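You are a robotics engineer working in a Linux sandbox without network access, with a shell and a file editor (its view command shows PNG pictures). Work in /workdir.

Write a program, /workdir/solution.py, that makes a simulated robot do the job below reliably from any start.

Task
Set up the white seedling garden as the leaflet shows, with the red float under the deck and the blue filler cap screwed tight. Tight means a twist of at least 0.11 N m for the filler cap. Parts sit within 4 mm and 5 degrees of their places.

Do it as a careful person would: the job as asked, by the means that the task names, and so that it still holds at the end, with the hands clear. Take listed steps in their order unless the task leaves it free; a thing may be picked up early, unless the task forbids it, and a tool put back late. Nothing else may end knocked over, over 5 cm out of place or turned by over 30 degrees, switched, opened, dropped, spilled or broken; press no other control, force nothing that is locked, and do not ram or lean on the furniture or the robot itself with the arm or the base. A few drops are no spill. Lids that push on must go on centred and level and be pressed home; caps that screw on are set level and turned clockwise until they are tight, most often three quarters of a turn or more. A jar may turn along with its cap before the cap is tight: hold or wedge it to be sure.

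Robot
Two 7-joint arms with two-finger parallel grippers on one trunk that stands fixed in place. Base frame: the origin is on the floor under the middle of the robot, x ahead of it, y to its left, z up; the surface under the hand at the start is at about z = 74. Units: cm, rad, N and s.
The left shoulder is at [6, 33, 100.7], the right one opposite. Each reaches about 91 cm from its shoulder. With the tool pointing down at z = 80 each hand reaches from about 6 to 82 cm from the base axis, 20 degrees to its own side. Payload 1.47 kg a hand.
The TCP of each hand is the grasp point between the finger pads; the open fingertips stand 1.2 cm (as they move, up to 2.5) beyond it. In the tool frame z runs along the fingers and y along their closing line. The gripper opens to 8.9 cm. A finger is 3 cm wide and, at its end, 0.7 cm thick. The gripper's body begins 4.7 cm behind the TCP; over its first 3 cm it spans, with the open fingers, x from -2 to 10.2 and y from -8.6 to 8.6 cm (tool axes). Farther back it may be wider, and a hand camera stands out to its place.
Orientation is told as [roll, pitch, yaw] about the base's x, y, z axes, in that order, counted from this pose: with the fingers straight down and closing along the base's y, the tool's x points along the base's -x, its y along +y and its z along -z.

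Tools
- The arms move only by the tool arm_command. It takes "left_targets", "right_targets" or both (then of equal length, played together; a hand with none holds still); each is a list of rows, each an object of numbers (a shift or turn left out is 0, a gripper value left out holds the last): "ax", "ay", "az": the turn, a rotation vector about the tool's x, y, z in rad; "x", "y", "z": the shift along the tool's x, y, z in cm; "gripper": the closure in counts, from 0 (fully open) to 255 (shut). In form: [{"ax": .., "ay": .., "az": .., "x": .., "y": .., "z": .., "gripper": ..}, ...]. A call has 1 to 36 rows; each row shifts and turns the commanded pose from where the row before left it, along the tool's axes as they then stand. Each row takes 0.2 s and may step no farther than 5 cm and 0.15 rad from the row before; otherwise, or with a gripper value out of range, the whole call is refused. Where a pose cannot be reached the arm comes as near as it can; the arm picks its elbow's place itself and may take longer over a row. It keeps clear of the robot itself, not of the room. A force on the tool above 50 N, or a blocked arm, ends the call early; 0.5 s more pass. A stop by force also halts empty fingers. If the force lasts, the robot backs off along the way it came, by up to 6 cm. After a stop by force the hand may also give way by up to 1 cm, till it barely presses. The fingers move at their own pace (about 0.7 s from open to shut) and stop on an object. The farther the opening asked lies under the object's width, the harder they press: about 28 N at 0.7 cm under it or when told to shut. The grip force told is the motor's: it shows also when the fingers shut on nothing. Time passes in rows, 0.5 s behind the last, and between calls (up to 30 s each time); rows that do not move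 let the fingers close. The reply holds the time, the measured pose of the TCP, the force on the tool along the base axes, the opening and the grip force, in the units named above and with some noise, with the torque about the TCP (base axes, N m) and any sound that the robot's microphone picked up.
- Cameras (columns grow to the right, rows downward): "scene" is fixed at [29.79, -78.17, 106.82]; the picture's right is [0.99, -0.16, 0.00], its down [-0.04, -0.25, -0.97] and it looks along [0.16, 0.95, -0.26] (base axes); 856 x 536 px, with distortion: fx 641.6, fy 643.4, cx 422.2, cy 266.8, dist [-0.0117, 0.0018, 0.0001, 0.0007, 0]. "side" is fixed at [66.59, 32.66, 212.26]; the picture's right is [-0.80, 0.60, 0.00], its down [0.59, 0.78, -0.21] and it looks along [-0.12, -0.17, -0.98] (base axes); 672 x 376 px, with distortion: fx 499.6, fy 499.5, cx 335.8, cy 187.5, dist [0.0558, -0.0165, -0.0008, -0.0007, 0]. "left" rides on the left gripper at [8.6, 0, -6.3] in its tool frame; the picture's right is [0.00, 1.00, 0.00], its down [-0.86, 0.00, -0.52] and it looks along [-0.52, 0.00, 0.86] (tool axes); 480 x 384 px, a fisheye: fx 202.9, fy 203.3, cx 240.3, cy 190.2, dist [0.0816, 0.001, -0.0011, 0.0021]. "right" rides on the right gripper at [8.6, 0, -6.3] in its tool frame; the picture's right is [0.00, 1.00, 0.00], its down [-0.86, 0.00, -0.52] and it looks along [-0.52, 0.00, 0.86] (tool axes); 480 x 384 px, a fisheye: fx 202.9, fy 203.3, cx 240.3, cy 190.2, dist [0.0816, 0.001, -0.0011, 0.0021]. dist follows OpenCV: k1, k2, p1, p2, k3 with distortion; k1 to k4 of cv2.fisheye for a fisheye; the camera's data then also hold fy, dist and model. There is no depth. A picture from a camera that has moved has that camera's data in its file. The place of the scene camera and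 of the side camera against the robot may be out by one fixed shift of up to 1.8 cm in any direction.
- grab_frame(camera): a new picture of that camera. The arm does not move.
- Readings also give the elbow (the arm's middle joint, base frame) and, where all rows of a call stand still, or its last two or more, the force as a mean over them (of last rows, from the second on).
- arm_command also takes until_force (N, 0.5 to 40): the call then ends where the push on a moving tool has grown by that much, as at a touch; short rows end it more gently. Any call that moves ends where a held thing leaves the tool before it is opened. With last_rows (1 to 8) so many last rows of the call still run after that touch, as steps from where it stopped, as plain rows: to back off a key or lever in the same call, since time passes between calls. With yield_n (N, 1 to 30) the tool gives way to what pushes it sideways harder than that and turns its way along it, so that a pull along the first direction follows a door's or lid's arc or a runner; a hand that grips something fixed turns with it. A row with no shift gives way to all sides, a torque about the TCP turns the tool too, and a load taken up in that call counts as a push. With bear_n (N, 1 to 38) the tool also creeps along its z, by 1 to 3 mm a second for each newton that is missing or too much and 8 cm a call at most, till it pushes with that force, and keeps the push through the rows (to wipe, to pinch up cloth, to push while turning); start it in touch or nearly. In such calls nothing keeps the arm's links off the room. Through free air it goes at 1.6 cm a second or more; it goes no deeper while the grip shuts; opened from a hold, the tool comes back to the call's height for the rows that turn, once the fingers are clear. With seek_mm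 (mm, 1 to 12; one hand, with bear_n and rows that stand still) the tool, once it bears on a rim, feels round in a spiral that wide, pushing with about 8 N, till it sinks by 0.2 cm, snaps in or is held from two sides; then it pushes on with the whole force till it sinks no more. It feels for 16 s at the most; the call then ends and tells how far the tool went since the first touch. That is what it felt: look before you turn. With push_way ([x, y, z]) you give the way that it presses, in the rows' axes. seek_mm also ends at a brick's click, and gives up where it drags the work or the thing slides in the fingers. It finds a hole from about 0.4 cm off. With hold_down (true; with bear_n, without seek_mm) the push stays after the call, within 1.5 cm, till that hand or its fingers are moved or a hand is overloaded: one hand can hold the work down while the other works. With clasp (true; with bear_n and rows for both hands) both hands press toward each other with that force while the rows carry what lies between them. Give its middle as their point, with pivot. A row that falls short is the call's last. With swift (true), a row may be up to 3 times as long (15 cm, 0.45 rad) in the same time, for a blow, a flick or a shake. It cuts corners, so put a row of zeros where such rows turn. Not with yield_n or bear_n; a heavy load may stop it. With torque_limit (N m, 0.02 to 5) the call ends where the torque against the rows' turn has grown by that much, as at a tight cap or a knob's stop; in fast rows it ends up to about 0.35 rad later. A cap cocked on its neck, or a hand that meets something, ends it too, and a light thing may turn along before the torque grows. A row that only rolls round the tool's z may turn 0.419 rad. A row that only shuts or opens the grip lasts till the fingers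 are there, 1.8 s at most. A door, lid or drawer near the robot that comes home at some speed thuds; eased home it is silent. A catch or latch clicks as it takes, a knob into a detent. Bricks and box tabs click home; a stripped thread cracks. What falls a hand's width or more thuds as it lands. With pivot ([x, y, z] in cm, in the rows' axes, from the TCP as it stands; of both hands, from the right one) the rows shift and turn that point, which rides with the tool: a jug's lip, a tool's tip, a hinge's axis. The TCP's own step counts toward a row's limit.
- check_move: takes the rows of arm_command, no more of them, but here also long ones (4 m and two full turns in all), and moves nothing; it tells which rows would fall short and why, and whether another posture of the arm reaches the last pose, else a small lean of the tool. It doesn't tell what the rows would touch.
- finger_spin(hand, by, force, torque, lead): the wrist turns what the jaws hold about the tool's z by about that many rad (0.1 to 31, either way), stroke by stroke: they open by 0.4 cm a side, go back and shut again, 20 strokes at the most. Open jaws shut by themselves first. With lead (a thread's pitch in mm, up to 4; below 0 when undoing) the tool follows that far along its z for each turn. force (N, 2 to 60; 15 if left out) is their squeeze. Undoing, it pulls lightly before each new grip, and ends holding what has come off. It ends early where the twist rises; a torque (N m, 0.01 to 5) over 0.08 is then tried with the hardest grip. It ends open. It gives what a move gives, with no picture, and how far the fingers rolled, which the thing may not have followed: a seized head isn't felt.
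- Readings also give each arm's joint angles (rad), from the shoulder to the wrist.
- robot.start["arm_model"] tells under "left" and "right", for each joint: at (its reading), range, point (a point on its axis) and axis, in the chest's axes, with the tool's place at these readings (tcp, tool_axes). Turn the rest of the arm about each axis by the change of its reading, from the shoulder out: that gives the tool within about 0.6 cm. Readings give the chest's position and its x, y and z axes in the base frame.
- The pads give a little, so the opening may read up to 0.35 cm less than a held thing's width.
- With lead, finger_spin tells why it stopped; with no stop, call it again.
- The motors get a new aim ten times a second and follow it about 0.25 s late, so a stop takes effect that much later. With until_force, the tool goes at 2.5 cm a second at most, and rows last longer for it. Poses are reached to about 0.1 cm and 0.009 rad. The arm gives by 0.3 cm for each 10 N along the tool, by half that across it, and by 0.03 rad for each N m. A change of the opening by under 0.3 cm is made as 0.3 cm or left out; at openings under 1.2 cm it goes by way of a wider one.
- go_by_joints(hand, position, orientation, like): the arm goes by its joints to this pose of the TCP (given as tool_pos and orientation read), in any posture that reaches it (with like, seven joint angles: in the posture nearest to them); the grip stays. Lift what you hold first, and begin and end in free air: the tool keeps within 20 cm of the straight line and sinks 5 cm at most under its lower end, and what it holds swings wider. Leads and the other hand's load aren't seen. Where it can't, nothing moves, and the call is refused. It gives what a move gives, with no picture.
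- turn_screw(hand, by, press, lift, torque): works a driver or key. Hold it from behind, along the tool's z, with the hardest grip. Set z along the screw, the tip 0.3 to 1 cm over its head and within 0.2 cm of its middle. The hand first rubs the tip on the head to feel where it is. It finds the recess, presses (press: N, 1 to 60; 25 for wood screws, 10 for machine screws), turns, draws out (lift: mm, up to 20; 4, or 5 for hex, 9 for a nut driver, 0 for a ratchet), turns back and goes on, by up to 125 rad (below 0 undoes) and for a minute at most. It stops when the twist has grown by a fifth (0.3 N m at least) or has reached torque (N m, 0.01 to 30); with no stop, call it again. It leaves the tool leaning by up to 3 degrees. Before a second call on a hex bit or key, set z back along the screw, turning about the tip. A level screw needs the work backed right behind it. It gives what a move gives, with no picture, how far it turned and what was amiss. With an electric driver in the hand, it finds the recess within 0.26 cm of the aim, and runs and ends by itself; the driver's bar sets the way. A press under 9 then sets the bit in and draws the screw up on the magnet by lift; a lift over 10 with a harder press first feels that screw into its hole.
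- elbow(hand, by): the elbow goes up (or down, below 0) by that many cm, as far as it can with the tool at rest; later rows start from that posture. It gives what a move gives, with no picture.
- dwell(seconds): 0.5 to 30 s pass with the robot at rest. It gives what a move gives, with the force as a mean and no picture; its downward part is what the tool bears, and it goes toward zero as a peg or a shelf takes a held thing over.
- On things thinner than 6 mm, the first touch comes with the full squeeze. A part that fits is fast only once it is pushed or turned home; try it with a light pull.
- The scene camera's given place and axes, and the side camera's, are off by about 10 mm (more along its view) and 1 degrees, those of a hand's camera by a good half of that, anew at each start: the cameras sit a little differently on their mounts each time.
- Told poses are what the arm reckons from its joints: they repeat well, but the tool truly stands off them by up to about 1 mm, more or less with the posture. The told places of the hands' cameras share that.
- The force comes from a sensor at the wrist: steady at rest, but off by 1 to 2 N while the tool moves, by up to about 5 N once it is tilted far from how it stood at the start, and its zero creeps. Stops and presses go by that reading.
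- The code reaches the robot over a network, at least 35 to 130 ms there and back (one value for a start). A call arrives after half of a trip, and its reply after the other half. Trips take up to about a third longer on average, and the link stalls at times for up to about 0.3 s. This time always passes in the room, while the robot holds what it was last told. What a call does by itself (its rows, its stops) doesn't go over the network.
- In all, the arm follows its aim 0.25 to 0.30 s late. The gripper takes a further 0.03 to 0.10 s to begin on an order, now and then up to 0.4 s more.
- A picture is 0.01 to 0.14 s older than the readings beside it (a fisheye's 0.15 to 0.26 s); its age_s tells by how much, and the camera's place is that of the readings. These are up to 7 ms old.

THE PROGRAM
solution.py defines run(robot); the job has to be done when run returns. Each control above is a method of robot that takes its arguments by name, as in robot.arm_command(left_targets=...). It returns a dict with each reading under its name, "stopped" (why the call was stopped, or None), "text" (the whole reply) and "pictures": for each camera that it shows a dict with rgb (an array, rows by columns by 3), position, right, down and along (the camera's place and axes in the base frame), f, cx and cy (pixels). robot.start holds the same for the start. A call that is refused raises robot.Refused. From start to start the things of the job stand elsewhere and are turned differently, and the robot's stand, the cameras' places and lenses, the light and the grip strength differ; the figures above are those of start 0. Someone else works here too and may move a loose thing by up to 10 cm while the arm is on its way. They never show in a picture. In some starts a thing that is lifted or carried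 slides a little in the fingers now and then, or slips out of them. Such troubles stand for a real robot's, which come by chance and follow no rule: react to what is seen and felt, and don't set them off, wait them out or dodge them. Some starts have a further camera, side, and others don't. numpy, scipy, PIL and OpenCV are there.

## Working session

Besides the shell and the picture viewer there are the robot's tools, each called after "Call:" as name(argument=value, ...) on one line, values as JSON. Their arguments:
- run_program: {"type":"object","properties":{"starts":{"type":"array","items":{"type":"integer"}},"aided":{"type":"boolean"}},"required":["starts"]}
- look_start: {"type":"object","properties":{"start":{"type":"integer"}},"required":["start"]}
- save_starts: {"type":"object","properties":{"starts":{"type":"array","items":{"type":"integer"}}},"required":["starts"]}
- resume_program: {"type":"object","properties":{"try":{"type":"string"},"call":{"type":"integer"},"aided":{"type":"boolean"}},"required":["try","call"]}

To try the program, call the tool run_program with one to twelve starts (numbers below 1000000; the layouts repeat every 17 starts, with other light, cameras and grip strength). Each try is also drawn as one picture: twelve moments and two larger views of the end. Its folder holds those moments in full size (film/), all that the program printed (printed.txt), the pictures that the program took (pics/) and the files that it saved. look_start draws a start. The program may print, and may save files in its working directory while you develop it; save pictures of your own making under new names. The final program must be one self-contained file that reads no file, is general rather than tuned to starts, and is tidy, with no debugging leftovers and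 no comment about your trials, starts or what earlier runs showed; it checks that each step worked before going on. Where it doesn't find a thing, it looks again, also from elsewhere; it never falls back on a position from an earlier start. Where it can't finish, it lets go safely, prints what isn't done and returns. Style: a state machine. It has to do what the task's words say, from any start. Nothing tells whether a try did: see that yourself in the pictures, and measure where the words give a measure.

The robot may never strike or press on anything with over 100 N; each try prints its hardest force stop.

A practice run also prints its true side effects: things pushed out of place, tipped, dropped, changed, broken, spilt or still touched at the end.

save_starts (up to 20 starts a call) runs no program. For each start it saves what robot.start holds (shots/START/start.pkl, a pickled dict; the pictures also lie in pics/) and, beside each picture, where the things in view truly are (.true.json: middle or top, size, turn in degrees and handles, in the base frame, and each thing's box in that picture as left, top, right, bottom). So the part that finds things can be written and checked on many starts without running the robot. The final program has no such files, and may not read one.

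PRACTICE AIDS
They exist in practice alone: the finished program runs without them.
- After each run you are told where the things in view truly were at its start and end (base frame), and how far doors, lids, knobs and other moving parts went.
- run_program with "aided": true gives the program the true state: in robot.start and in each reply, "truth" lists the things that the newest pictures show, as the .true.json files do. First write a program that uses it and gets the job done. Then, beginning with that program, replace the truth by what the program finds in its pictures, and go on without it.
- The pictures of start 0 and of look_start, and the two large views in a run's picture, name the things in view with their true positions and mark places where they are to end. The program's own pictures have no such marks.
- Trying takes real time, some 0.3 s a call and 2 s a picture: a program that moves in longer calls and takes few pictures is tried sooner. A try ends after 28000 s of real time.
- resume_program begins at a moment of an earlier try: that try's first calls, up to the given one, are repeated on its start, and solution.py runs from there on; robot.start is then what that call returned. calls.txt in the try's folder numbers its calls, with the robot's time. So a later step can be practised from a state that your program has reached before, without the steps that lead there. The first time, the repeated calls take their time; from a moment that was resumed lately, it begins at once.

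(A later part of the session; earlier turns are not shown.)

```bash
cd /workdir && cat src/h_room.py src/f_sight.py
```

```text
# ---------------------------------------------------------------- the room as it is known

WALL_BEHIND_EDGE = 3.0
STANDING = pose((0, 0, TABLE))
FOUND, FAINT = 0.4, 0.3
# How far a part may be off in the fingers: if it has kept its place, if it is long, if it has slid.
HELD = np.array([0.08, 0.04, 0.08, 0.003, 0.015, 0.003])
HELD_LONG = np.array([0.08, 0.06, 0.15, 0.015, 0.03, 0.006])
SLID = np.array([0.5, 0.0, 0.5, 0.0, 0.11, 0.0])
# Room kept free for tall things until they have been found.
UNSURVEYED = [block(200, 300, 0, TABLE + 20, x=125), block(200, 300, 0, TABLE + 28, x=168)]


def standing(doubt):
    """The spread of a thing that stands where it is thought to, give or take the doubt."""
    return np.array([doubt, doubt, 0, 0, 0, 0.06 * doubt])


def loose(kind, doubt):
    """The spread, in its own axes, of a thing that may be off in every way."""
    swing = doubt / max(norm(beads(kind.solids)[:, :3].std(axis=0)), 2) / 2
    return np.array([doubt, doubt, doubt, swing, swing, swing * (kind.places < ROUND)])


def with_mount(shift, share=1.0):
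    """The spread of a standing thing's place together with that of a camera's mount."""
    return np.diag([shift, shift, 0, 0, 0, 0.06 * shift] + [0.4 * share] * 3
                   + [0.01 * share] * 3)[:, [0, 1, 5, 6, 7, 8, 9, 10, 11]]


def is_at(thing, frame):
    """Whether the thing has the given place, as nearly as the job asks."""
    middle = carry(frame @ inverse(thing.frame), thing.middle)
    error = inverse(frame) @ thing.frame
    yaw = wrap(yaw_of(error), 2 * np.pi / thing.kind.places) * (thing.kind.places < ROUND)
    return norm(middle - thing.middle) < 0.35 and np.hypot(lean_of(error), yaw) < 0.08


def fit_from(frames, thing, views, others, spread, pivot=None):
    """The best match of a thing that is fitted from each of the frames. Nothing is changed."""
    believed, matches = thing.frame, []
    for thing.frame in frames:
        about = pose(thing.middle, thing.frame[:3, :3]) if pivot is None else pivot
        matches.append(fit(thing, views, others, spread, about))
    thing.frame = believed
    return max(matches, key=lambda match: match.weight)


class Room:
    """The robot, its latest readings and the things that it has found or misses."""

    def __init__(self, robot):
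        self.robot, self.readings = robot, robot.start
        self.left, self.right = self.hands = [Hand(self, side) for side in HANDS]
        self.things, self.missing, self.unknown = [], {}, UNSURVEYED
        self.tank = self.top = None
        views = [View(hand, robot.start["pictures"][hand.side]) for hand in self.hands]
        for view in views:
            tints, shown = view.plan(GRID[50:130:2, 50:240:2], TABLE)
            wooden = shown & (norm(tints[..., :2] - (0.27, 0.38)) < 0.2)
            view.hand.wood = np.median(tints[wooden], axis=0)
        self.first_views = views
        self.find_table(views[:1])

    def call(self, control, **arguments):
        """Use one of the robot's controls; tells why it was stopped, if it was."""
        self.readings = getattr(self.robot, control)(**arguments)
        return self.readings["stopped"]

    def scenery(self, but=()):
        """The solids of all known things but the given ones."""
        return [solid for thing in self.things if thing not in but
                for solid in placed(thing.frame, thing.kind.solids)]

    def obstacles(self, hand, but=(), later=False):
        """All that a hand and its load must keep clear of, now or once the other is at rest."""
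        room = [block(400, 400, 0, TABLE), block(400, 100, 0, 300, y=self.wall + 50), *self.unknown]
        for thing, haunts in self.missing.items():
            more = 10 * bool(thing.riders)
            room += [solid._replace(half=solid.half + (more, more, 0), radius=solid.radius + more)
                     for frame in haunts for solid in placed(frame, thing.solids(thing.frame))]
        other = hand.other.solids(hand.other.home if later else hand.other.joints)
        return room + other + self.scenery([*but, *hand.riders])

    def is_free(self, thing, margin):
        """Whether the thing's core keeps so far from all other things."""
        others = Bodies(self.scenery(thing.group()) + [block(1, 1, 0, 1)])
        return others.distance(beads(thing.solids())[:, :3]).min() > margin

    def find_table(self, views):
        """Find the table top's extent, where the wood's colour ends; the wall is at its left."""
        wooden = shown = 0
        for view in views:
            tints, seen = view.plan(GRID, TABLE)
            wooden += seen & (norm(tints[..., :2]) < 0.17) & (tints[..., 2] > -0.2)
            shown += seen
        evidence = wooden - 0.4 * shown
        left = 200 + np.argmax(np.cumsum(evidence[60:120, 200:].sum(axis=0)))
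        depth = np.cumsum(evidence[:, left - 40:left - 4].sum(axis=1))
        front, back = np.argmin(depth[:80]), np.argmax(depth)
        self.top = np.array([GRID[[front, back], 0, 0], GRID[0, [0, left], 1]])

    @property
    def wall(self):
        return self.top[1, 1] + WALL_BEHIND_EDGE

    def floors(self):
        """The heights and areas of the places that a part may lie on: the table and the tank."""
        floors = [(TABLE, self.top + (2, -2))]
        if self.tank in self.things:
            covered = any(rider.kind is DECK for rider in self.tank.riders)
            reach = np.abs(self.tank.frame[:2, :2]) @ (15, 5.5)
            floors.append((TABLE + (LEDGE + PLATE if covered else FLOOR),
                           self.tank.frame[:2, 3:] + np.outer(reach, (-1, 1))))
        return floors

    def look(self, point, distance, bearings=(-1, 0, 1), slant=0.55):
        """Pictures of a point from several sides, by the nearest free hand that can take them."""
        views = []
        for hand in sorted(self.hands, key=lambda hand: norm(hand.frame[:3, 3] - point)):
            if len(views) < 2 and not hand.riders:
                if not hand.other.riders:
                    hand.other.rest()
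                ahead = np.arctan2(*(point - hand.arm.shoulder)[1::-1])
                views += hand.look_round(point, distance, ahead + np.array(bearings), slant)
        return views

    # Measuring what is where it should be

    def refit(self, thing, views, doubt):
        """Measure where a thing is, first with what it stands on; what isn't there is missed."""
        root = thing.root()
        for each, spread in [(root, standing(doubt))] + [(thing, standing(0.1))] * (thing is not root):
            others, pivot = self.scenery(each.group()), pose(each.middle)
            match = fit(each, views, others, spread, pivot, alone=each is not root)
            if match.share > FOUND:
                each.frame = match.frame
            latest = fit(each, views[-1:], others, standing(0.05), pivot)
            if latest.share < FAINT and latest.count > 20:
                self.miss(each)
                raise Setback(f"the {each.name} isn't where it was")

    def is_seated(self, part, views):
        """Whether the views show the part at its seat rather than anywhere near it."""
        others, pivot = self.scenery(part.group()), pose(part.middle, part.frame[:3, :3])
        seated, best = (fit(part, views, others, loose(part.kind, doubt), pivot, alone=True)
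                        for doubt in (0.06, 0.5))
        return max(seated.share, best.share * is_at(part, best.frame)) > max(FOUND, best.share - 0.1)

    def orient(self, thing, views, spread):
        """Settle which way round a nearly symmetrical thing stands."""
        frames = thing.frame, thing.frame @ upright(0, 0, 0, np.pi)
        thing.frame = fit_from(frames, thing, views, self.scenery([thing]), spread).frame

    def calibrate(self, hand, deck, views, deck_doubt, mount_doubt=1.0):
        """Find how the hand's camera truly sits, from views of the deck from several sides."""
        views = [view for view in views if view.hand is hand]
        spread = with_mount(deck_doubt, mount_doubt)
        for batch in [[view] for view in views] + [views]:
            if batch is views:
                spread = with_mount(0.1, 0.3)
            match = fit(deck, batch, self.scenery([deck]), spread)
            if match.share > 0.6:
                deck.frame, hand.correction, spread = match.frame, match.correction, match.spread
        if match.share < 0.6:
            raise Setback(f"the {hand.side} camera's pictures of the deck don't agree")
        hand.doubt = 0.2

    # Finding what isn't

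    def miss(self, thing, *haunts):
        """Take a thing out of the room, and note the frames at which it may yet be."""
        thing.mount(None)
        self.things = [other for other in self.things if other not in thing.group()]
        self.missing[thing] = haunts or [thing.frame]

    def take_stock(self, views):
        """Miss the loose parts that the views should show and don't."""
        for thing in self.things:
            if thing.kind.grips and not thing.base:
                match = fit(thing, views, self.scenery([thing]), standing(0.2), pose(thing.middle))
                if match.count > 60 and match.share < FAINT:
                    self.miss(thing)

    def find(self, thing, views, area, rest=STANDING, yaws=None, tries=5):
        """Ratings and frames of the places where a thing like this one seems to rest."""
        others, believed, found = self.scenery(thing.group()), thing.frame, []
        doubt = 0.5 if thing.kind.places == ROUND else 1.0
        turns = thing.kind.places < ROUND or rest[2, 2] ** 2 < 0.9
        spread = np.array([doubt, doubt, 0, 0, 0, 0.08 * turns])
        for thing.frame, score in spot(thing, views, others, rest, area, yaws):
            if tries and self.is_free(thing, -0.05):
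                match, tries = fit(thing, views, others, spread, pose(thing.middle)), tries - 1
                if match.share > FOUND and match.hits > 20:
                    found.append((match.share * score ** 0.3, match.frame))
        thing.frame = believed
        return sorted(found, key=lambda pair: -pair[0])

    def add(self, make, views, count=1, area=None, **options):
        """Find so many things of a sort standing on the table; tells those that weren't found."""
        wanted = [make() for _ in range(count)]
        area = self.top + (2, -2) if area is None else area
        for _, frame in self.find(make(), views, area, tries=4 + 2 * count, **options):
            if wanted:
                wanted[0].frame = frame
                if self.is_free(wanted[0], 0.2):
                    self.things += wanted.pop(0).group()
        return wanted

    def pin_down(self, thing, views):
        """Measure how a thing lies about where it is thought to be; tells whether it is there."""
        kind, others = thing.kind, self.scenery(thing.group())
        floor = min((floor for floor, _ in self.floors()), key=lambda floor: abs(floor - thing.floor))
        centre, rests = carry(inverse(thing.frame), thing.middle), []
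        for lean in {0, *kind.leans}:
            for yaw in np.arange(0, 6, 0.5 if 0 < lean < INVERTED else 6 if kind.places == ROUND else np.pi):
                frame = upright(0, 0, 0, yaw_of(thing.frame) + yaw) @ resting(kind, lean, floor)
                rests.append(pose((*(thing.middle - carry(frame, centre))[:2], 0)) @ frame)
        level = fit_from(rests, thing, views, others, np.array([0.6, 0.6, 0, 0, 0, 0.13]), pose(thing.middle))
        starts = [raised(frame, height) for frame in (thing.frame, level.frame) for height in (0, 1.2)]
        free = fit_from(starts, thing, views, others, loose(kind, 0.6))
        match = free if free.share > level.share + 0.1 else level
        thing.frame = match.frame
        return match.share > 0.5

    def refind(self, thing, views):
        """Look for a missing thing in the views, and make sure of it from close by."""
        guesses = [guess for floor, area in self.floors() for lean in {0, *thing.kind.leans}
                   for guess in self.find(thing, views, area, resting(thing.kind, lean, floor), tries=3)]
        for frame in self.missing[thing]:
            near = fit_from([frame, raised(frame, 1.2)], thing, views, self.scenery(thing.group()),
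                            loose(thing.kind, 0.6))
            guesses += [(near.share, near.frame)] * int(near.share > FOUND)
        tried = []
        for _, thing.frame in sorted(guesses, key=lambda pair: -pair[0]):
            if len(tried) < 2 and all(norm(thing.middle - point) > 3 for point in tried):
                tried.append(thing.middle)
                close = self.look(thing.middle, 42 if thing.riders else 22)
                if close and self.pin_down(thing, close) and self.is_free(thing, -0.3):
                    del self.missing[thing]
                    self.things += thing.group()
                    return

# ---------------------------------------------------------------- seeing

CELL = 0.5
GRID = np.stack(np.meshgrid(np.arange(15, 105, CELL), np.arange(-75, 75, CELL), indexing="ij"), -1)
DRAWS = np.random.default_rng(0).uniform(-2, 2, (1500, 12))


class Match(namedtuple("Match", "frame hits count correction spread")):
    """A fitted pose, at which so many hits were found of a count of points that should show."""

    @property
    def share(self):
        return self.hits / (self.count + 3)

    @property
    def weight(self):
        """What speaks for the pose, less what speaks against it."""
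        return self.hits - 0.4 * self.count


def tint(colours):
    red, green, blue = np.moveaxis(np.log(np.maximum(colours, 0) + 6), -1, 0)
    return np.stack([red - green, green - blue, 0.1 * (red + green + blue)], axis=-1)


class View:
    """A picture from a hand's fisheye camera."""

    def __init__(self, hand, picture):
        self.hand, self.tool = hand, hand.frame
        axes = np.transpose([picture["right"], picture["down"], picture["along"]])
        self.told = pose(picture["position"], turn(turn_of(axes)))
        self.focus = np.array([picture["f"], picture["fy"]])
        self.centre = np.array([picture["cx"], picture["cy"]])
        self.lens = np.r_[picture["dist"][::-1], 1.0]
        self.colours = cv2.GaussianBlur(picture["rgb"].astype(np.float32), (0, 0), 0.6)
        self.free = np.zeros(self.colours.shape[:2], np.uint8)
        cv2.circle(self.free, self.centre.astype(int), 228, 1, -1)
        self.free[:6] = self.free[325:] = 0
        fingers = finger_beads(hand.opening)
        centres = carry(hand.frame, fingers[:, :3])
        sizes = self.focus[0] * (fingers[:, 3] + hand.doubt) / norm(centres - self.camera[:3, 3])
        for pixel, size in zip(self.project(centres), sizes):
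            cv2.circle(self.free, pixel.astype(int), int(1.15 * size), 0, -1)

    @property
    def camera(self):
        return self.told @ self.hand.correction

    def carried(self):
        """The same picture as if it had been taken from where the hand is now."""
        view = copy(self)
        view.told = self.hand.frame @ inverse(self.tool) @ self.told
        return view

    def project(self, points, camera=None):
        camera = self.camera if camera is None else camera
        local = (points - camera[:3, 3]) @ camera[:3, :3]
        angle = np.arctan2(norm(local[..., :2]), local[..., 2])
        bent = angle * np.polyval(self.lens, angle ** 2)
        return self.centre + self.focus * unit(local[..., :2]) * bent[..., None]

    def sample(self, pixels):
        return cv2.remap(self.colours, pixels.astype(np.float32), None, cv2.INTER_CUBIC)

    def shows(self, points, scenery):
        """Which points are in the picture and hidden neither by the hand nor by the scenery."""
        pixels = np.clip(self.project(points), 0, np.subtract(self.free.shape[::-1], 1)).astype(int)
        shown = self.free[pixels[..., 1], pixels[..., 0]] > 0
        if scenery and shown.any():
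            shown[shown] = ~scenery.hide(self.camera[:3, 3], points[shown])
        return shown

    def plan(self, grid, z, scenery=None):
        """The tints seen at a level grid of points, and which of the points show."""
        points = np.dstack([grid, np.full(grid.shape[:2], z)])
        return tint(self.sample(self.project(points))) - self.hand.wood, self.shows(points, scenery)

    def edge_profiles(self, points, tangents, outward, looks, reach):
        """Scan across expected edges, in half pixels: their normals, where edges are, how sure."""
        pixels = self.project(points)
        along = unit(self.project(points + 0.01 * tangents) - pixels)
        normals = along[:, ::-1] * (1, -1)
        leaving = np.sum(normals * (self.project(points + 0.01 * outward) - pixels), axis=1)
        normals *= np.where(leaving < 0, -1, 1)[:, None]
        steps = np.arange(-2 * reach - 4, 2 * reach + 5) / 2
        lines = pixels[:, None] + steps[:, None] * normals[:, None]
        profile = sum(self.sample(lines + k * along[:, None]) for k in (-1, 0, 1)) / 3
        contrast = norm(profile[:, 2:] - profile[:, :-2])
        before, peak, after = contrast[:, 2:-4], contrast[:, 3:-3], contrast[:, 4:-2]
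        tints = tint(profile) - self.hand.wood
        unlike = norm(tints - looks[:, None, :3])
        step = looks[:, 3:4] * (unlike[:, 8:] - unlike[:, :-8])
        step += looks[:, 4:] * norm(tints[:, 8:] - tints[:, :-8])
        sure = np.clip(step / 0.08 - 0.3, 0, 1) * np.clip(peak / 4 - 0.3, 0, 1)
        sure *= ((peak >= before) & (peak > after)) * (0.6 + 0.4 * np.tanh(peak / 15))
        places = steps[4:-4] + 0.25 * (before - after) / np.minimum(before - 2 * peak + after, -1e-6)
        return normals, places, sure


def edge_look(colour):
    """An edge's inner colour, how much a step to that colour counts and how much any step does."""
    if colour is None:
        return 0, 0, 0, 0, 0.7
    return *COLOURS[colour], 1, 2.0 * (colour == "clear")


def opaque(solids):
    return Bodies([solid for solid in solids if solid.colour != "clear"] + [block(1, 1, 0, 1)])


def visible_edges(thing, view, scenery, alone):
    """Points, tangents, outward ways and looks of the edges that a view should show."""
    rows = []
    for part in [thing] if alone else [thing] + thing.riders:
        frame = part.frame
        eye = carry(inverse(frame), view.camera[:3, 3])
        for edges in part.kind.edges:
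            points, tangents, outward = edges.seen_from(eye)
            row = np.c_[carry(frame, points), tangents @ frame[:3, :3].T, outward @ frame[:3, :3].T,
                        np.tile(edge_look(edges.colour), (len(points), 1))]
            if part.kind.places == ROUND:
                beyond = 2 * (points + 0.3 * unit(outward)) - eye
                row = row[~opaque(part.kind.solids).hide(eye, beyond)]
            rows.append(row)
    rows = np.vstack(rows)
    return np.hsplit(rows[view.shows(rows[:, :3], scenery)], (3, 6, 9))


def scan(thing, views, others, pivot, spread, widest, alone):
    """Edge profiles in all views, with how each point would shift for each unknown.

    Edges close to the camera get a blur above one, as they magnify the shape's own errors.
    """
    scenery = opaque(others + thing.solids())
    found = []
    for view in views:
        points, *rest = visible_edges(thing, view, scenery, alone)
        if len(points) < 8:
            continue
        normals, places, sure = view.edge_profiles(points, *rest, widest)
        pixels, slopes = view.project(points), []
        for column in spread.T * 0.01:
            moved = carry(pivot @ nudge(column[:6]) @ inverse(pivot), points)
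            shifted = view.project(moved, view.camera @ nudge(column[6:]))
            slopes.append(np.sum((shifted - pixels) * normals, axis=1) / 0.01)
        blur = np.maximum(1, 13 / norm(points - view.camera[:3, 3]))
        found.append((np.transpose(slopes), places, sure, blur[:, None]))
    return [np.vstack(column) for column in zip(*found)]


def vote(slopes, sure):
    """The values of the unknowns, out of many drawn, that bring most points near an edge."""
    some = slice(None, None, 1 + len(slopes) // 400)
    slopes, best = slopes[some], np.zeros(slopes.shape[1])
    for scale, width in ((1.0, 3.0), (0.25, 1.5)):
        heat = ndimage.grey_dilation(sure[some], structure=-0.3 * (np.arange(-6, 7)[None] / width) ** 2)
        heat = np.pad(np.maximum(heat, 0), ((0, 0), (1, 1)))
        draws = np.vstack([best, best + scale * DRAWS[:, :len(best)]])
        index = np.clip(np.rint(2 * draws @ slopes.T) + heat.shape[1] // 2, 0, heat.shape[1] - 1)
        scores = heat[np.arange(len(slopes)), index.astype(int)].mean(axis=1)
        best = draws[np.argmax(scores - 0.004 * np.sum(draws ** 2, axis=1))]
    return best


def fit(thing, views, others, spread, pivot=None, alone=False):
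    """Fit the edges of a thing, and of its riders, to the views. Nothing is changed.

    spread tells how far the thing may be off: six amounts for shifts and turns in the pivot
    frame, or a matrix whose columns also hold six for the camera's mount. others are solids
    that may hide it.
    """
    if np.ndim(spread) == 1:
        spread = np.eye(12, 6)[:, np.flatnonzero(spread)] * np.extract(spread, spread)
    pivot = thing.frame if pivot is None else pivot
    frame, hand = thing.frame, views[0].hand
    correction, total = hand.correction, np.zeros(spread.shape[1])
    match = Match(frame, 0.0, 0, correction, spread)
    for round_ in range(3):
        scanned = scan(thing, views, others, pivot, spread, 4 if round_ else 24, alone)
        if not scanned:
            break
        slopes, places, sure, blur = scanned
        change = np.zeros_like(total) if round_ else vote(slopes, sure)
        slopes, places = slopes / blur, places / blur
        for width in (2.0, 1.5, 1.0, 0.8):
            misses = places - (slopes @ change)[:, None]
            nearest = np.argmax(sure * np.exp(-0.5 * (misses / (1.5 * width)) ** 2), axis=1)[:, None]
            miss, trust = (np.take_along_axis(a, nearest, 1)[:, 0] for a in (misses, sure))
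            weights = trust / (1 + (miss / width) ** 2) ** 2
            firmness = slopes.T @ (slopes * weights[:, None]) + np.eye(len(total))
            change += np.linalg.solve(firmness, slopes.T @ (weights * miss) - total - change)
        total += change
        shift = spread @ total
        thing.frame = pivot @ nudge(shift[:6]) @ inverse(pivot) @ frame
        hand.correction = correction @ nudge(shift[6:])
        hits = np.minimum(trust / 0.5, 1) * np.exp(-0.5 * miss ** 2)
        match = Match(thing.frame, hits.sum(), len(hits), hand.correction,
                      spread @ np.linalg.cholesky(np.linalg.inv(firmness)))
    thing.frame, hand.correction = frame, correction
    return match


def likeness(views, grid, z, colour, scenery):
    """How much each point of a level grid looks like the colour, over all views that show it."""
    total, count = 0.0, 0.3
    for view in views:
        tints, shown = view.plan(grid, z, scenery)
        like = 1 - norm(tints - COLOURS[colour]) / norm(np.array(COLOURS[colour]))
        total, count = total + shown * np.clip(like, 0, 0.7) / 0.7, count + shown
    return (total / count).astype(np.float32)


def spot(thing, views, others, rest, area, yaws=None):
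    """Frames at which the colours in the views suggest the thing, resting in the given way."""
    (x0, x1), (y0, y1) = area
    rows, columns = (np.flatnonzero((axis >= low) & (axis <= high)) for axis, low, high
                     in ((GRID[:, 0, 0], x0, x1), (GRID[0, :, 1], y0, y1)))
    grid, scenery = GRID[np.ix_(rows, columns)], Bodies(others) if others else None
    marks = placed(rest, [solid for solid in thing.solids(thing.frame) if solid.colour])
    plans = [likeness(views, grid, mark.frame[2, 3], mark.colour, scenery) for mark in marks]
    size = int(max(norm(mark.frame[:2, 3]) + norm(mark.half) for mark in marks) / CELL) + 6
    window = np.stack(np.mgrid[-size:size + 1, -size:size + 1], axis=-1) * CELL
    if yaws is None:
        places = thing.kind.places if rest[2, 2] ** 2 > 0.9 else 1
        yaws = np.arange(0, 2 * np.pi / places, 0.3 if size < 16 or places == ROUND else 0.1)
    scores = np.zeros((len(yaws),) + grid.shape[:2], np.float32)
    for score, yaw in zip(scores, yaws):
        for mark, plan in zip(placed(upright(0, 0, 0, yaw), marks), plans):
            gap = Bodies([mark]).distance(np.dstack([window, np.full(window.shape[:2], mark.frame[2, 3])]))
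            inside, band = gap < 0.2, (gap > 0.5) & (gap < 2.0)
            kernel = (inside / inside.sum() - band / band.sum()) / len(marks)
            score += cv2.filter2D(plan, -1, kernel, borderType=cv2.BORDER_REFLECT)
    near = (np.count_nonzero(yaws < yaws[0] + 1.2), 7, 7)
    peaks = np.argwhere((scores == ndimage.maximum_filter(scores, near, mode="wrap")) & (scores > 0.08))
    peaks = peaks[np.argsort(-scores[tuple(peaks.T)])][:200]
    return [(upright(*grid[i, j], 0, yaws[k]) @ rest, scores[k, i, j]) for k, i, j in peaks]
```

```bash
cd /workdir && cat src/b_shape.py src/c_solid.py dev/log.py resume.py sum.py tr.sh show.py t9.py
```

```text
# ---------------------------------------------------------------- shapes as sampled edges

def circle(radius, x=0.0, y=0.0, count=40):
    angle = np.arange(count) * 2 * np.pi / count
    return np.c_[x + radius * np.cos(angle), y + radius * np.sin(angle)]


def oblong(length, width, x=0.0, y=0.0, corner=0.0):
    """A rectangle's outline, anticlockwise, with rounded corners."""
    points = []
    for k, (sx, sy) in enumerate(((1, 1), (-1, 1), (-1, -1), (1, -1))):
        steps = np.linspace(0.02, 0.98, 3 + int(4 * corner)) if corner else np.array([0.5])
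        angle = (k + steps) * np.pi / 2
        points.append(np.c_[x + sx * (length / 2 - corner) + corner * np.cos(angle),
                            y + sy * (width / 2 - corner) + corner * np.sin(angle)])
    return np.vstack(points)


class Edges:
    """Points on a shape's edges, each with its tangent and the normals of its two faces.

    An edge counts where it is on the shape's outline; a painted one wherever its first face
    shows. colour names what is expected on the inner side of the edge; None allows anything.
    """

    def __init__(self, colour, starts, ends, first, second, painted=False, spacing=0.4):
        counts = np.maximum(1, np.round(norm(ends - starts) / spacing).astype(int))
        index = np.repeat(np.arange(len(starts)), counts)
        share = np.concatenate([(np.arange(n) + 0.5) / n for n in counts])[:, None]
        self.colour, self.painted = colour, painted
        self.points = starts[index] + share * (ends - starts)[index]
        self.tangents = unit(ends - starts)[index]
        self.first, self.second = first[index], second[index]

    def seen_from(self, eye):
        """The visible points, their tangents and the ways that lead out of the colour."""
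        one = np.sum(self.first * (eye - self.points), axis=1) > 0
        two = np.sum(self.second * (eye - self.points), axis=1) > 0
        keep = one if self.painted else one != two
        outward = self.second if self.painted else self.first + self.second
        return self.points[keep], self.tangents[keep], outward[keep]


def loft(colour, rings, hole=False, spacing=0.4):
    """The edges of a solid, or of a hole, through outlines at rising heights."""
    grid = np.array([np.c_[outline, np.full(len(outline), z)] for outline, z in rings])
    ahead = np.roll(grid, -1, axis=1)
    sides = unit(np.cross(ahead[:-1] - grid[:-1], grid[1:] - grid[:-1])) * (-1 if hole else 1)
    lid = np.broadcast_to(UP, grid[:1].shape)
    faces = np.concatenate([-lid, sides, lid])
    groups = [(grid, ahead, faces[:-1], faces[1:])]
    if not hole:
        groups.append((grid[:-1], grid[1:], np.roll(sides, 1, axis=1), sides))
    columns = [np.vstack([group[k].reshape(-1, 3) for group in groups]) for k in range(4)]
    return Edges(colour, *columns, spacing=spacing)


def prism(colour, outline, low, high, **options):
    return loft(colour, [(outline, low), (outline, high)], **options)


def lathe(colour, profile, x=0.0, y=0.0, **options):
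    return loft(colour, [(circle(radius, x, y), z) for radius, z in profile], **options)


def painted(colour, outline, z, spacing=0.25):
    """A level outline, seen from above, that has the colour inside."""
    starts = np.c_[outline, np.full(len(outline), z)]
    ends = np.roll(starts, -1, axis=0)
    return Edges(colour, starts, ends, np.broadcast_to(UP, starts.shape),
                 unit(np.cross(ends - starts, UP)), painted=True, spacing=spacing)



# ---------------------------------------------------------------- shapes as solids

Solid = namedtuple("Solid", "frame half radius colour")


def block(length, width, low, high, x=0.0, y=0.0, colour=None):
    """A box. One with a colour serves to spot its thing; if it has no height, for that alone."""
    half = np.array([length, width, high - low]) / 2
    return Solid(pose((x, y, (low + high) / 2)), half, norm(half), colour)


def peg(radius, low, high, x=0.0, y=0.0, colour=None):
    return block(2 * radius, 2 * radius, low, high, x, y, colour)._replace(radius=radius)


def placed(frame, solids):
    return [solid._replace(frame=frame @ solid.frame) for solid in solids]


def beads(solids):
    """Spheres (x, y, z, radius) that roughly fill the solids."""
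    rows = []
    for frame, half, _, _ in (solid for solid in solids if solid.half[2]):
        size = np.clip(half.min(), 0.8, 2.6)
        axes = [np.linspace(-1, 1, int(np.ceil(h / size / 1.3))) * max(h - size, 0) for h in half]
        centres = np.stack(np.meshgrid(*axes), axis=-1).reshape(-1, 3)
        rows.append(np.c_[carry(frame, centres), np.full(len(centres), size)])
    return np.vstack(rows)


class Bodies:
    """Solids, each a box cut to a cylinder about its own z, stacked for many queries at once."""

    def __init__(self, solids):
        solids = [solid for solid in solids if solid.half[2]] or solids
        self.inward = np.array([inverse(solid.frame)[:3] for solid in solids], np.float32)
        self.halves = np.array([solid.half for solid in solids], np.float32).T[..., None]
        self.radii = np.array([solid.radius for solid in solids], np.float32)[:, None]

    def local(self, points):
        """The points' x, y and z in every solid's own frame."""
        flat = np.reshape(points, (-1, 3)).astype(np.float32)
        return (self.inward[..., :3] @ flat.T + self.inward[..., 3:]).swapaxes(0, 1)

    def distance(self, points):
        """How far each point lies outside the nearest solid; below zero inside one."""
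        local = self.local(points)
        x, y, z = np.abs(local) - self.halves
        side = np.hypot(np.maximum(x, 0), np.maximum(y, 0)) + np.minimum(np.maximum(x, y), 0)
        side = np.maximum(side, np.hypot(local[0], local[1]) - self.radii)
        gap = np.hypot(np.maximum(side, 0), np.maximum(z, 0)) + np.minimum(np.maximum(side, z), 0)
        return gap.min(axis=0).reshape(np.shape(points)[:-1])

    def hide(self, eye, points, slack=0.1):
        """Which points lie inside a solid, or behind one as the eye sees it."""
        start = self.local(eye)
        ray = self.local(points) - start + 1e-6
        one, two = (slack - self.halves - start) / ray, (self.halves - slack - start) / ray
        a = ray[0] ** 2 + ray[1] ** 2
        b = start[0] * ray[0] + start[1] * ray[1]
        c = start[0] ** 2 + start[1] ** 2 - (self.radii - slack) ** 2
        root = np.sqrt(np.maximum(b * b - a * c, 0))
        enter = np.maximum(np.minimum(one, two).max(axis=0), (-b - root) / a)
        leave = np.minimum(np.maximum(one, two).min(axis=0), (-b + root) / a)
        return ((enter < leave) & (enter > 0) & (enter < 1)).any(axis=0)

import pickle, os, traceback, time, io, base64, zlib
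np.set_printoptions(precision=2, suppress=True, linewidth=200)
LOG, SNAPS, DEV = [], {}, {'job': None, 'stop': None}
_trace = open('trace.txt', 'w')
def note(*a): print(*a, file=_trace, flush=True)
def six(f): return np.r_[f[:3, 3], np.degrees(turn_of(f))]
KINDS = {k.name: k for k in [TANK, DECK, FLOAT, CAP, CUP, PLUG, DOME, POST, BAR, RACK, STAND, SHEET] + MARKERS}
def room_state(room):
    ix = lambda b: None if b is None else b.side if isinstance(b, Hand) else room.things.index(b) if b in room.things else None
    return dict(things=[(t.name, ix(t.base), t.local if ix(t.base) is not None else t.frame) for t in room.things], top=room.top,
                hands=[(h.correction, h.doubt, h.wood, h.home) for h in room.hands])
def set_room(room, s):
    room.things = [Thing(KINDS[n]) for n, _, _ in s['things']]; room.top = s['top']; room.unknown = []; room.missing = {}; room.tank = next((t for t in room.things if t.kind is TANK), None)
    for h, (h.correction, h.doubt, h.wood, h.home) in zip(room.hands, s['hands']): h.riders = []
    for t, (_, b, local) in zip(room.things, s['things']):
        t.mount(None if b is None else getattr(room, b) if isinstance(b, str) else room.things[b], local)
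def plain(r): return {k: v for k, v in r.items() if k not in ('pictures', 'text')}
class _P(pickle.Pickler):
    def persistent_id(s, o):
        if isinstance(o, type) and globals().get(o.__name__) is o: return 'class ' + o.__name__
        if isinstance(o, Kind): return 'kind ' + o.name
        if isinstance(o, Hand): return 'hand ' + o.side
        if isinstance(o, View): return 'none -'
def snapshot(job):
    room = job.room; f = io.BytesIO()
    _P(f).dump(({k: v for k, v in vars(job).items() if k not in ('room', 'views')}, {k: v for k, v in vars(room).items() if k not in ('robot', 'readings', 'left', 'right', 'hands')},
                [{k: v for k, v in vars(h).items() if k not in ('room', 'arm')} for h in room.hands]))
    return dict(blob=f.getvalue(), start=DEV['start'], readings=plain(room.readings))
def restore(robot, s):
    DEV['start'] = s['start']
    room = Room.__new__(Room); room.robot, room.readings = robot, s['start']
    room.left, room.right = room.hands = [Hand(room, side) for side in HANDS]
    room.readings = {**s['readings'], 'stopped': None}
    class U(pickle.Unpickler):
        def persistent_load(s, i):
            a, b = i.split(' ', 1)
            return globals()[b] if a == 'class' else KINDS[b] if a == 'kind' else getattr(room, b) if a == 'hand' else None
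    j, r, hs = U(io.BytesIO(s['blob'])).load()
    job = Job.__new__(Job); job.room, job.views = room, []; vars(job).update(j); vars(room).update(r)
    for h, d in zip(room.hands, hs): vars(h).update(d)
    return job
class Counted:
    def __init__(s, robot): s.r, s.n, s.start, s.Refused = robot, 0, robot.start, robot.Refused
    def __getattr__(s, name):
        def f(**a):
            s.n += 1
            r = getattr(s.r, name)(**a)
            if name == 'grab_frame': DEV['truth'] = r.get('truth')
            return r
        return f
_view_init = View.__init__
def _logged(self, hand, picture):
    _view_init(self, hand, picture)
    self.number = len(LOG)
    LOG.append((hand.side, plain(hand.room.readings), dict(picture, truth=DEV.get('truth')), room_state(hand.room)))
    note(f'  pic {self.number}')
View.__init__ = _logged
_call = Room.call
def _told(self, control, **a):
    t = self.readings['time_s']; s = _call(self, control, **a); r = self.readings
    side = a.get('hand') or ('left' if 'left_targets' in a else 'right')
    if control == 'go_by_joints':
        note(f"  go {side} {np.array(a['position'])} q {np.array(r[side+'_joint angles'])} dq {np.abs(np.array(r[side+'_joint angles'])-a['like']).max():.2f} dp {norm(np.array(r[side+'_tool_pos'])-a['position']):.2f} w {r[side+'_gripper_width']} {r['time_s']-t:.1f}s {s or ''}")
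    elif control == 'dwell' and DEV.get('state') == 'tighten' and r[DEV['job'].hand.side + '_torque'][2] > 0.05:
        note('  dwell', r[DEV['job'].hand.side + '_wrist_force'], r[DEV['job'].hand.side + '_torque'])
    elif control != 'dwell':
        o = {k: v for k, v in a.items() if not k.endswith('targets') and k not in ('push_way', 'pivot')}
        note(f"  {control[:3]} {o or ''} {r[side+'_tool_pos']} m{(getattr(self, side).frame - getattr(self, side).aim)[:3, 3]} F {r[side+'_wrist_force']} T {r[side+'_torque']} w {r[side+'_gripper_width']} g {r[side+'_grip_force']} el {np.array(r[side+'_elbow'])[1]} {r['time_s']-t:.1f}s {(s or '')[:17] + (s or '')[28:90]}".replace(', ', ','))
    extra = [(k, v) for k, v in r.items() if k not in ('pictures', 'text', 'stopped', 'time_s', 'truth') and not k.startswith(('left', 'right', 'chest', 'stopped'))]
    if extra: note('     !', extra)
    if DEV.get('text'): note(r['text'])
    return s
Room.call = _told
TRUE = {'tank': ('tank', 3.5), 'deck': ('deck', 1.1), 'float': ('float', 4.1), 'net cup': ('cup', 2.5), 'plug': ('plug', 2.6), 'dome': ('dome', 2.3), 'post': ('post', 8.5), 'marker': ('marker', 2.3)}
def error(thing, frame):
    k = TRUE.get(thing.name if 'marker' not in thing.name else 'marker'); T = DEV.get('truth')
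    if not k or not T: return ''
    T = T['things'] if isinstance(T, dict) else T
    e = [carry(frame, (0, 0, k[1])) - t['centre'] for t in T if k[0] in t['name']]
    return f' e {min(e, key=norm).round(1)}' if e and min(map(norm, e)) < 4 else ''
_fit = fit
def fit(thing, views, others, spread, pivot=None, alone=False):
    m = _fit(thing, views, others, spread, pivot, alone)
    if DEV['job'] and DEV.get('state') not in ('survey', 'search') and not DEV.get('quiet') and not (np.ndim(spread) == 1 and spread[0] == 0.05):
        p = thing.frame if pivot is None else pivot
        d = inverse(p) @ m.frame @ inverse(thing.frame) @ p
        note(f"    fit {thing.name} {m.share:.2f} {m.hits:.0f} d {six(d)}{error(thing, m.frame)}")
    return m
_fit_from = fit_from
def fit_from(frames, thing, views, others, spread, pivot=None):
    DEV['quiet'] = True; m = _fit_from(frames, thing, views, others, spread, pivot); DEV['quiet'] = False
    p = thing.frame if pivot is None else pivot
    note(f"    best {thing.name} {m.share:.2f} {m.hits:.0f} d {six(inverse(p) @ m.frame @ inverse(thing.frame) @ p)} lean {lean_of(m.frame):.2f}{error(thing, m.frame)}")
    return m
_find = Room.find
def find(self, thing, views, area, rest=STANDING, **o):
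    r = _find(self, thing, views, area, rest, **o)
    if r: note(f"    find {thing.name} lean {lean_of(rest):.1f} z {rest[2, 3]:.0f}", *[f"{s:.2f}{f[:2, 3].round(1)}" for s, f in r[:4]])
    return r
Room.find = find
_seated = Room.is_seated
def is_seated(self, part, views):
    r = _seated(self, part, views)
    if not r: note('    DOUBT', part.name, len(views))
    return r
Room.is_seated = is_seated
_pin = Room.pin_down
def pin_down(self, thing, views):
    r = _pin(self, thing, views); note('    PIN', thing.name, r, thing.middle, f'lean {lean_of(thing.frame):.2f}', error(thing, thing.frame)); return r
Room.pin_down = pin_down
_print = print
def print(*a, **k):
    if not k: _print('SAY', *a, file=_trace, flush=True)
    _print(*a, **k)
def dump():
    pickle.dump(LOG, open('log.pkl', 'wb')); pickle.dump(SNAPS, open('snaps.pkl', 'wb'))
def traced(name):
    inner = getattr(Job, name)
    def state(job):
        n = job.room.robot.n + DEV.get('offset', 0); DEV['state'] = name
        SNAPS[n, name] = snapshot(job)
        if DEV['stop'] and DEV['stop'](job, name): return None
        o = f"[{n}] {name.upper()} t={job.room.readings['time_s']:.0f}"
        if name == 'approach': o += f" {job.step.name} {job.part.frame[:2,3]} {job.hand.side} cost {job.plan.cost:.1f} tilt {lean_of(job.plan.hold @ pose(rotation=TOOL_DOWN)):.2f}{'' if job.step.base else ' ASIDE'}"
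        if name in ('release', 'tighten'): o += f" off {six(inverse(job.seat_of(job.step)) @ job.part.frame)}"
        note(o)
        return inner(job)
    state.__name__ = name
    setattr(Job, name, state)
for _n in 'survey choose approach grasp carry aim seat tighten release check search recover examine put_down finish'.split():
    if hasattr(Job, _n): traced(_n)
RESUME = None
def run(robot):
    robot = Counted(robot); t0 = time.process_time()
    try:
        if RESUME:
            (DEV['offset'], name), s = pickle.loads(zlib.decompress(base64.b64decode(RESUME))); job = restore(robot, s)
        else:
            DEV['start'] = plain(robot.start); job = Job(robot); name = 'survey'
        DEV['job'] = job
        job.run(getattr(job, name))
    except Exception:
        traceback.print_exc()
    note('cpu', time.process_time() - t0)
    dump()
"""resume.py RUN CALL [STATE] -> dev/resume.py holding that snapshot"""
import sys,pickle,zlib,base64,glob
S=pickle.load(open(glob.glob(f'runs/{sys.argv[1]}*')[0]+'/snaps.pkl','rb'))
k=[k for k in S if k[0]==int(sys.argv[2]) and (len(sys.argv)<4 or k[1]==sys.argv[3])][0]
open('dev/resume.py','w').write(f"RESUME = {base64.b64encode(zlib.compress(pickle.dumps((k,S[k]))))!r}\n"); print(k)
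#!/usr/bin/env python3
"""sum.py RUN [start..] : events per start"""
import sys,glob,re
for d in sorted(glob.glob(f'/workdir/runs/{sys.argv[1]}_*'),key=lambda d:int(d.split('start')[1])):
    if sys.argv[2:] and d.split('start')[1] not in sys.argv[2:]: continue
    print('==',d.split('/')[-1]); step=''; state=''; pic=''; seats=0; call=''
    for l in open(d+'/trace.txt'):
        l=re.sub(r' +',' ',l.strip()).replace('[ ','[').replace(' ]',']')
        m=re.match(r'\[(\d+)\] (\w+) t=\d+ ?(.*)',l)
        if m:
            call,state=m[1],m[2]
            if state=='APPROACH':
                if seats>1: print(f'  {step}: {seats} tries')
                step=re.sub(r" at the| in the|'s end| cost \S+|\[.*\] ",'',m[3]); seats=0
            seats+=state=='SEAT'
            if state in ('EXAMINE','PUT_DOWN'): print(f'  {call} {state} {step}')
        elif l.startswith('pic'): pic=l[4:]
        elif l.startswith(('SAY','!','DOUBT','PIN','HOOK')) and 'first touch' not in l: print(f'  {call} {state[:4]} p{pic} {step}: {l[:110]}')
        elif l.startswith('fit') and ' e [' in l and state!='CHECK':
            e=[float(x) for x in l.split(' e [')[1][:-1].split()]; sh=float(re.search(r' (\d\.\d\d) \d+ d',l)[1])
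            if max(map(abs,e))>0.35 and seats==0: print(f'  {call} {state[:4]} p{pic} {step}: {l[:110]}')
    if seats>1: print(f'  {step}: {seats} tries')
#!/bin/bash
# tr.sh RUN [from-pattern] : compact trace
f=$(ls -d /workdir/runs/$1* | head -1)/trace.txt
sed -n "/${2:-.}/,\$p" $f | grep -v "^  go.*s $" | grep -v "^  arm  .*s $" | sed 's/  */ /g; s/\[ /[/g; s/ \]/]/g' | awk '/^ pic/{printf "%s", $0; next} {print}' | cut -c1-${W:-190}
"""show.py RUN pic:thing[:half] ... -> v/a.png; thing index/name in the room state of the NEXT picture (after the fits)"""
from off import *
_o=open; exec(open('dev/log.py').read().split("_view_init =")[0].replace("open('trace.txt', 'w')","sys.stdout"))
def load(run):
    L=pickle.load(open(glob.glob(f'runs/{run}*')[0]+'/log.pkl','rb')); S=pickle.load(open(glob.glob(f'runs/{run}*')[0]+'/snaps.pkl','rb'))
    s=list(S.values())[-1]; room=Room.__new__(Room); room.readings=s['start']; room.left,room.right=room.hands=[Hand(room,x) for x in HANDS]
    return L,S,room
def at(L,room,i):
    side,rd,p,st=L[i]; set_room(room,st); room.readings=rd; v=View(getattr(room,side),p); v.pic=p; return v
def whole(v,room,dots=True,gain=1.3,scale=1.5):
    im=cv2.resize((255*np.clip(v.pic['rgb']*gain/255,0,1)**.8).astype(np.uint8),None,fx=scale,fy=scale,interpolation=cv2.INTER_CUBIC); B=opaque(room.scenery())
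    for t in room.things if dots else []:
        if t.kind.edges:
            for u in (v.project(visible_edges(t,v,B,True)[0])+.5)*scale-.5: cv2.circle(im,(int(u[0]*16),int(u[1]*16)),10,(255,0,255),-1,cv2.LINE_AA,4)
    return im
if __name__=='__main__':
    L,S,room=load(sys.argv[1]); ims=[]
    for a in sys.argv[2:]:
        i=int(a.strip('n')); ims.append(whole(at(L,room,i),room,'n' not in a))
    lib.grid(ims,2 if len(ims)<5 else 3,'v/a.png',sys.argv[2:])
"""t9.py half run_start:pic:name[:n] ... zoomed overlays from several runs (name '-' = whole picture; half may be given per item as :hN)"""
from show import *
ims=[]; C={}; labels=[]
for a in sys.argv[2:]:
    run,i,name,*o=a.split(':'); run=run.replace('_','_start'); half=next((float(x[1:]) for x in o if x[0]=='h'),float(sys.argv[1]))
    if run not in C: C[run]=load(run)
    L,S,room=C[run]; v=at(L,room,int(i)); labels.append(a[4:])
    if name=='-': ims.append(cv2.resize(whole(v,room,'n' not in o)[:,72:648],(400,400),interpolation=cv2.INTER_AREA)); continue
    t=min([t for t in room.things if t.name.startswith(name)],key=lambda t:norm(t.frame[:3,3]-v.hand.frame[:3,3])); P=carry(t.frame,np.vstack([e.points for e in t.kind.edges]).mean(0))
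    ims.append(overlay(v,[t],P,half,400,room.scenery(t.group()),1.2,'n' not in o))
lib.grid(ims,min(4,len(ims)),'v/a.png',labels)
```

```bash
cd /workdir && ./tr.sh 023_start72 '^\[47[0-9]\]' | head -80; cat off.py; cat t4.py
```

```text
[471] RELEASE t=703 off [-0.41 -0.11 0. -0.2 -0.23 150.95]
[473] CHECK t=706
 pic 99 fit tank 0.79 241 d [-0.22 0.12 0. 0. 0. -0.62] e [0. -0. 0.]
 fit dome 0.72 67 d [-0.01 -0.02 0. 0.28 -0.22 -0.] e [-0.1 -0.2 0.]
 fit dome 0.72 74 d [-0.04 -0. 0.44 1.23 0.52 0.] e [-0.1 -0.1 0.4]
[475] CHOOSE t=707
[475] APPROACH t=707 dome in the middle [34.49 33.65] left cost 0.8 tilt 0.00
 pic 100 fit dome 0.82 84 d [0.07 -0.04 0. 0. 0. -0.15] e [-0. 0. 0.]
[479] GRASP t=713
 arm {'until_force': 4.0} [34.52,33.58,81.55] m[-0.04 -0.03 -0.01] F [-0.2,0.2,-0.2] T [-0.01,-0.03,0.0] w 6.56 g 0.0 el 33.31 2.2s 
 pic 101 fit dome 0.79 160 d [-0.04 0.01 0. 0. 0. -0.01] e [-0.1 0. 0.]
 arm {'until_force': 4.0} [34.43,33.59,78.08] m[-0.1 -0.02 0.02] F [-0.4,0.1,0.1] T [0.0,-0.06,0.0] w 6.56 g 0.0 el 33.3 2.2s 
 pic 102 fit dome 0.75 229 d [0. 0.01 0. 0. 0. -0.01] e [-0.1 0. 0.]
[489] CARRY t=725
 go left [39.43 28.67 87.84] q [0.07 -0.33 0.06 2.64 0.02 0.82 -1.27] dq 0.03 dp 0.10 w 0.0 1.6s stopped (left hand): the held thing left the tool; the commanded pose is now the measured one
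 ! [('heard', 'thud')]
SAY Setback: the left arm was stopped, or lost its load, on its way
[490] RECOVER t=726
 arm {'until_force': 8} [39.33,28.62,95.9] m[-0.03 -0.03 0.01] F [-0.6,-0.1,-0.2] T [0.04,-0.09,0.0] w 5.84 g 0.1 el 33.4 3.8s 
[492] CHOOSE t=732
[492] SEARCH t=732
 pic 103 pic 104 pic 105 find dome lean 0.0 z 74 0.66[39. 30.1] 0.51[75.8 3.4] 0.38[77.7 21.8]
 find dome lean 1.6 z 77 0.52[76. 6.9] 0.45[77.4 4.2] 0.45[73.9 4.]
 find dome lean 3.1 z 79 0.47[38.7 30.2] 0.46[75. 4.3] 0.32[75.5 6.2]
 find dome lean 0.0 z 80 0.33[56.1 -3.9] 0.32[65.9 7.4]
 find dome lean 1.6 z 83 0.42[67.4 9.1] 0.39[63.8 4.8]
 find dome lean 3.1 z 85 0.32[66.4 7.6]
 best dome 0.28 82 d [4.76 3.68 -17.48 -3.45 10.5 4.09] lean 0.18
 best dome 0.73 79 d [-29.6 -19.47 -9.62 -3.39 -0.43 174.15] lean 0.05
 pic 106 pic 107 pic 108 best dome 0.53 94 d [-0.06 0.59 -1.39 -2.56 -1.03 -1.42] lean 0.00
 best dome 0.60 176 d [-0.45 -0.1 -0.73 6.89 2.63 -0.] lean 0.14
 PIN dome True [63.56 3.97 82.65] lean 0.00 
[510] CHOOSE t=764
[510] APPROACH t=764 dome in the middle [76.35 42.71] left cost 1.4 tilt 0.15
 pic 109 fit dome 0.78 78 d [-0.03 -0.07 0. 0. 0. -0.01] e [0. -0.1 0.]
[514] GRASP t=770
 arm {'until_force': 4.0} [76.15,42.71,81.81] m[0.02 -0.03 0.05] F [0.0,0.3,0.1] T [-0.02,0.01,0.0] w 6.64 g 0.0 el 37.5 2.2s 
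 pic 110 fit dome 0.73 146 d [-0.04 0.01 0. 0. 0. -0.01] e [-0. -0. 0.]
 arm {'until_force': 4.0} [76.1,42.74,78.34] m[0.01 -0.02 0.08] F [-0.3,0.2,0.2] T [-0.01,-0.05,0.0] w 6.64 g 0.1 el 37.69 2.2s 
 pic 111 fit dome 0.75 226 d [-0.12 -0.01 0. 0. 0. 0.] e [-0.1 -0.1 0.]
[524] CARRY t=782
[528] AIM t=788
 pic 112 fit dome 0.73 59 d [0.08 -0.01 -0.02 0.02 0.5 0.] e [-0. 0. 0.]
 best dome 0.77 64 d [0.16 0.01 0.33 -0.03 -3.49 -0.] lean 0.06 e [-0. 0. -0.3]
 fit tank 0.84 250 d [0.01 0.01 0. 0. 0. -0.07] e [0. 0. 0.]
 arm {'until_force': 4.0} [63.76,3.97,88.81] m[-0.04 -0.2 -0.01] F [-0.5,-0.1,-0.2] T [0.02,-0.06,0.02] w 4.8 g 20.1 el 24.09 2.8s 
 pic 113 fit dome 0.72 115 d [0.03 0.01 -0.06 0. 0.27 0.] e [0. -0.1 0.1]
 best dome 0.74 122 d [0.05 0.05 0.43 -0.06 -4.27 -0.01] lean 0.08 e [-0. 0. -0.4]
 fit tank 0.85 470 d [-0.02 0. 0. 0. 0. -0.] e [0. 0. 0.]
 arm {'until_force': 4.0} [63.91,4.2,88.76] m[0.12 0. 0.01] F [-0.2,0.2,-0.4] T [-0.01,-0.03,0.01] w 4.8 g 20.2 el 24.2 1.4s 
[534] SEAT t=794
 arm {'until_force': 4.0} [63.87,4.29,85.15] m[0.08 0.09 0.5] F [-0.2,0.0,0.8] T [0.01,-0.02,0.0] w 4.8 g 20.0 el 23.91 4.9s stopped in row 21): the force on the tool changed by as much as w
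 arm {'bear_n': 7} [63.92,4.27,85.14] m[0.05 -0.02 -0.01] F [-1.5,0.7,6.5] T [-0.02,0.06,0.0] w 4.84 g 20.5 el 24.01 1.5s 
[537] RELEASE t=801 off [-0.1 0.12 0.09 0.05 -0.4 179.97]
[539] CHECK t=803
 pic 114 fit tank 0.82 254 d [0. -0. 0. 0. 0. -0.05] e [0. 0. 0.]
 fit dome 0.75 70 d [0.05 0.03 -0.01 0.3 -0.18 -0.] e [-0. -0.1 -0.]
 fit dome 0.81 77 d [0.04 0.03 0.43 1.05 -3.15 0.] e [-0. -0.1 0.4]
[541] CHOOSE t=804
SAY No hand has a way to take the dome.
[541] FINISH t=804
SAY Not done: dome at the float's end, green marker, purple marker, yellow marker, post at the float's end, post at the cap's end, lamp bar
cpu 82.312089333
import glob,pickle,json,sys,time
for f in sorted(glob.glob('/workdir/src/*.py')): exec(compile(open(f).read(),f,'exec'))
import lib
np.set_printoptions(precision=2,suppress=True,linewidth=170)
def truth(n):
    n%=17; T={}
    for k in (n,n+17,n+34):
        for f in glob.glob(f'/workdir/shots/{k}/pics/*.true.json'):
            for t in json.load(open(f))['things']: T[(t['name'],tuple(np.round(t['centre'])))]=t
    return list(T.values())
class Stub:
    class Refused(Exception): pass
def replay(folder):
    L=pickle.load(open(folder+'/log.pkl','rb')); r=Stub(); r.start={**L[0][1],'pictures':{L[0][0]:L[0][2],L[1][0]:L[1][2]}}
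    room=Room(r); V=[]
    for e in L:
        side,rd,p=e[:3]
        room.readings=rd; h=room.left if side=='left' else room.right
        v=View(h,p); v.pic=p; v.rd=rd; v.extra=e[3:] ; V.append(v)
    return room,V
def libcam(v):
    c=v.camera; return lib.Cam({**v.pic,'position':c[:3,3],'right':c[:3,0],'down':c[:3,1],'along':c[:3,2]})
def overlay(v,things,P,half,size=450,others=(),gain=1.4,dots=True):
    im,vc=lib.zoom(libcam(v),P,half,size,gain); im=im.copy()
    for t in things:
        p=visible_edges(t,v,opaque(list(others)+t.solids()),False)[0]
        for u in vc.proj(p):
            if np.all(abs(u)<5000) and dots: cv2.circle(im,(int(round(u[0]*16)),int(round(u[1]*16))),12,(255,0,255),-1,cv2.LINE_AA,4)
    return im
def xyy(f): return np.r_[f[:2,3],np.degrees(yaw_of(f))]
# offline: plan every step on a logged survey
from t1 import *
def full(n):
    room,V=prep(n)
    room.right.home=np.array(V[-1].rd['right_joint angles']); room.left.home=room.left.postures([[upright(30,min(32,room.wall-22),114,y)@pose(rotation=TOOL_DOWN)] for y in range(6)],Bodies([block(400,100,0,300,y=room.wall+50)]),room.left.beads()); room.left.home=room.left.home[1][np.argmin(room.left.home[0])]
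    room.add(lambda:Thing(BAR),V); tank,=room.add(lambda:Thing(TANK),V); room.orient(tank,V,standing(.3)); room.add(loaded_rack,V)
    room.add(leaflet,V,2,area=((tank.frame[0,3]+5,room.top[0,1]-10),room.top[1]),yaws=np.arange(-1.8,-1.3,.05)); room.unknown=[]
    for kind,c in ((FLOAT,1),(CAP,1),(CUP,3),(PLUG,3),(DOME,3)): room.add(lambda:Thing(kind),V,c,area=room.top+(2,-2))
    return room,V,tank
if __name__=='__main__':
  for n in map(int,sys.argv[1:]):
    room,V,tank=full(n); job=Job.__new__(Job); job.room=room; job.placed={'tank':tank}; o=f'{n}:'; t0=time.time()
    while True:
        try:
            if not job.choose(): break
            p=job.plan; t=np.arcsin(p.hold[2,0]); o+=f" {job.step.name[:3]}{p.hand.side[0].upper()}{t*100:+.0f}/{p.cost:.1f}"
        except Setback as e:
            o+=f' [{e}]'
            if job.step.name in job.placed: break
        job.part.mount(job.placed[job.step.base],pose(job.step.seat)); job.placed[job.step.name]=job.part
    print(o,round(time.time()-t0),flush=True)
```

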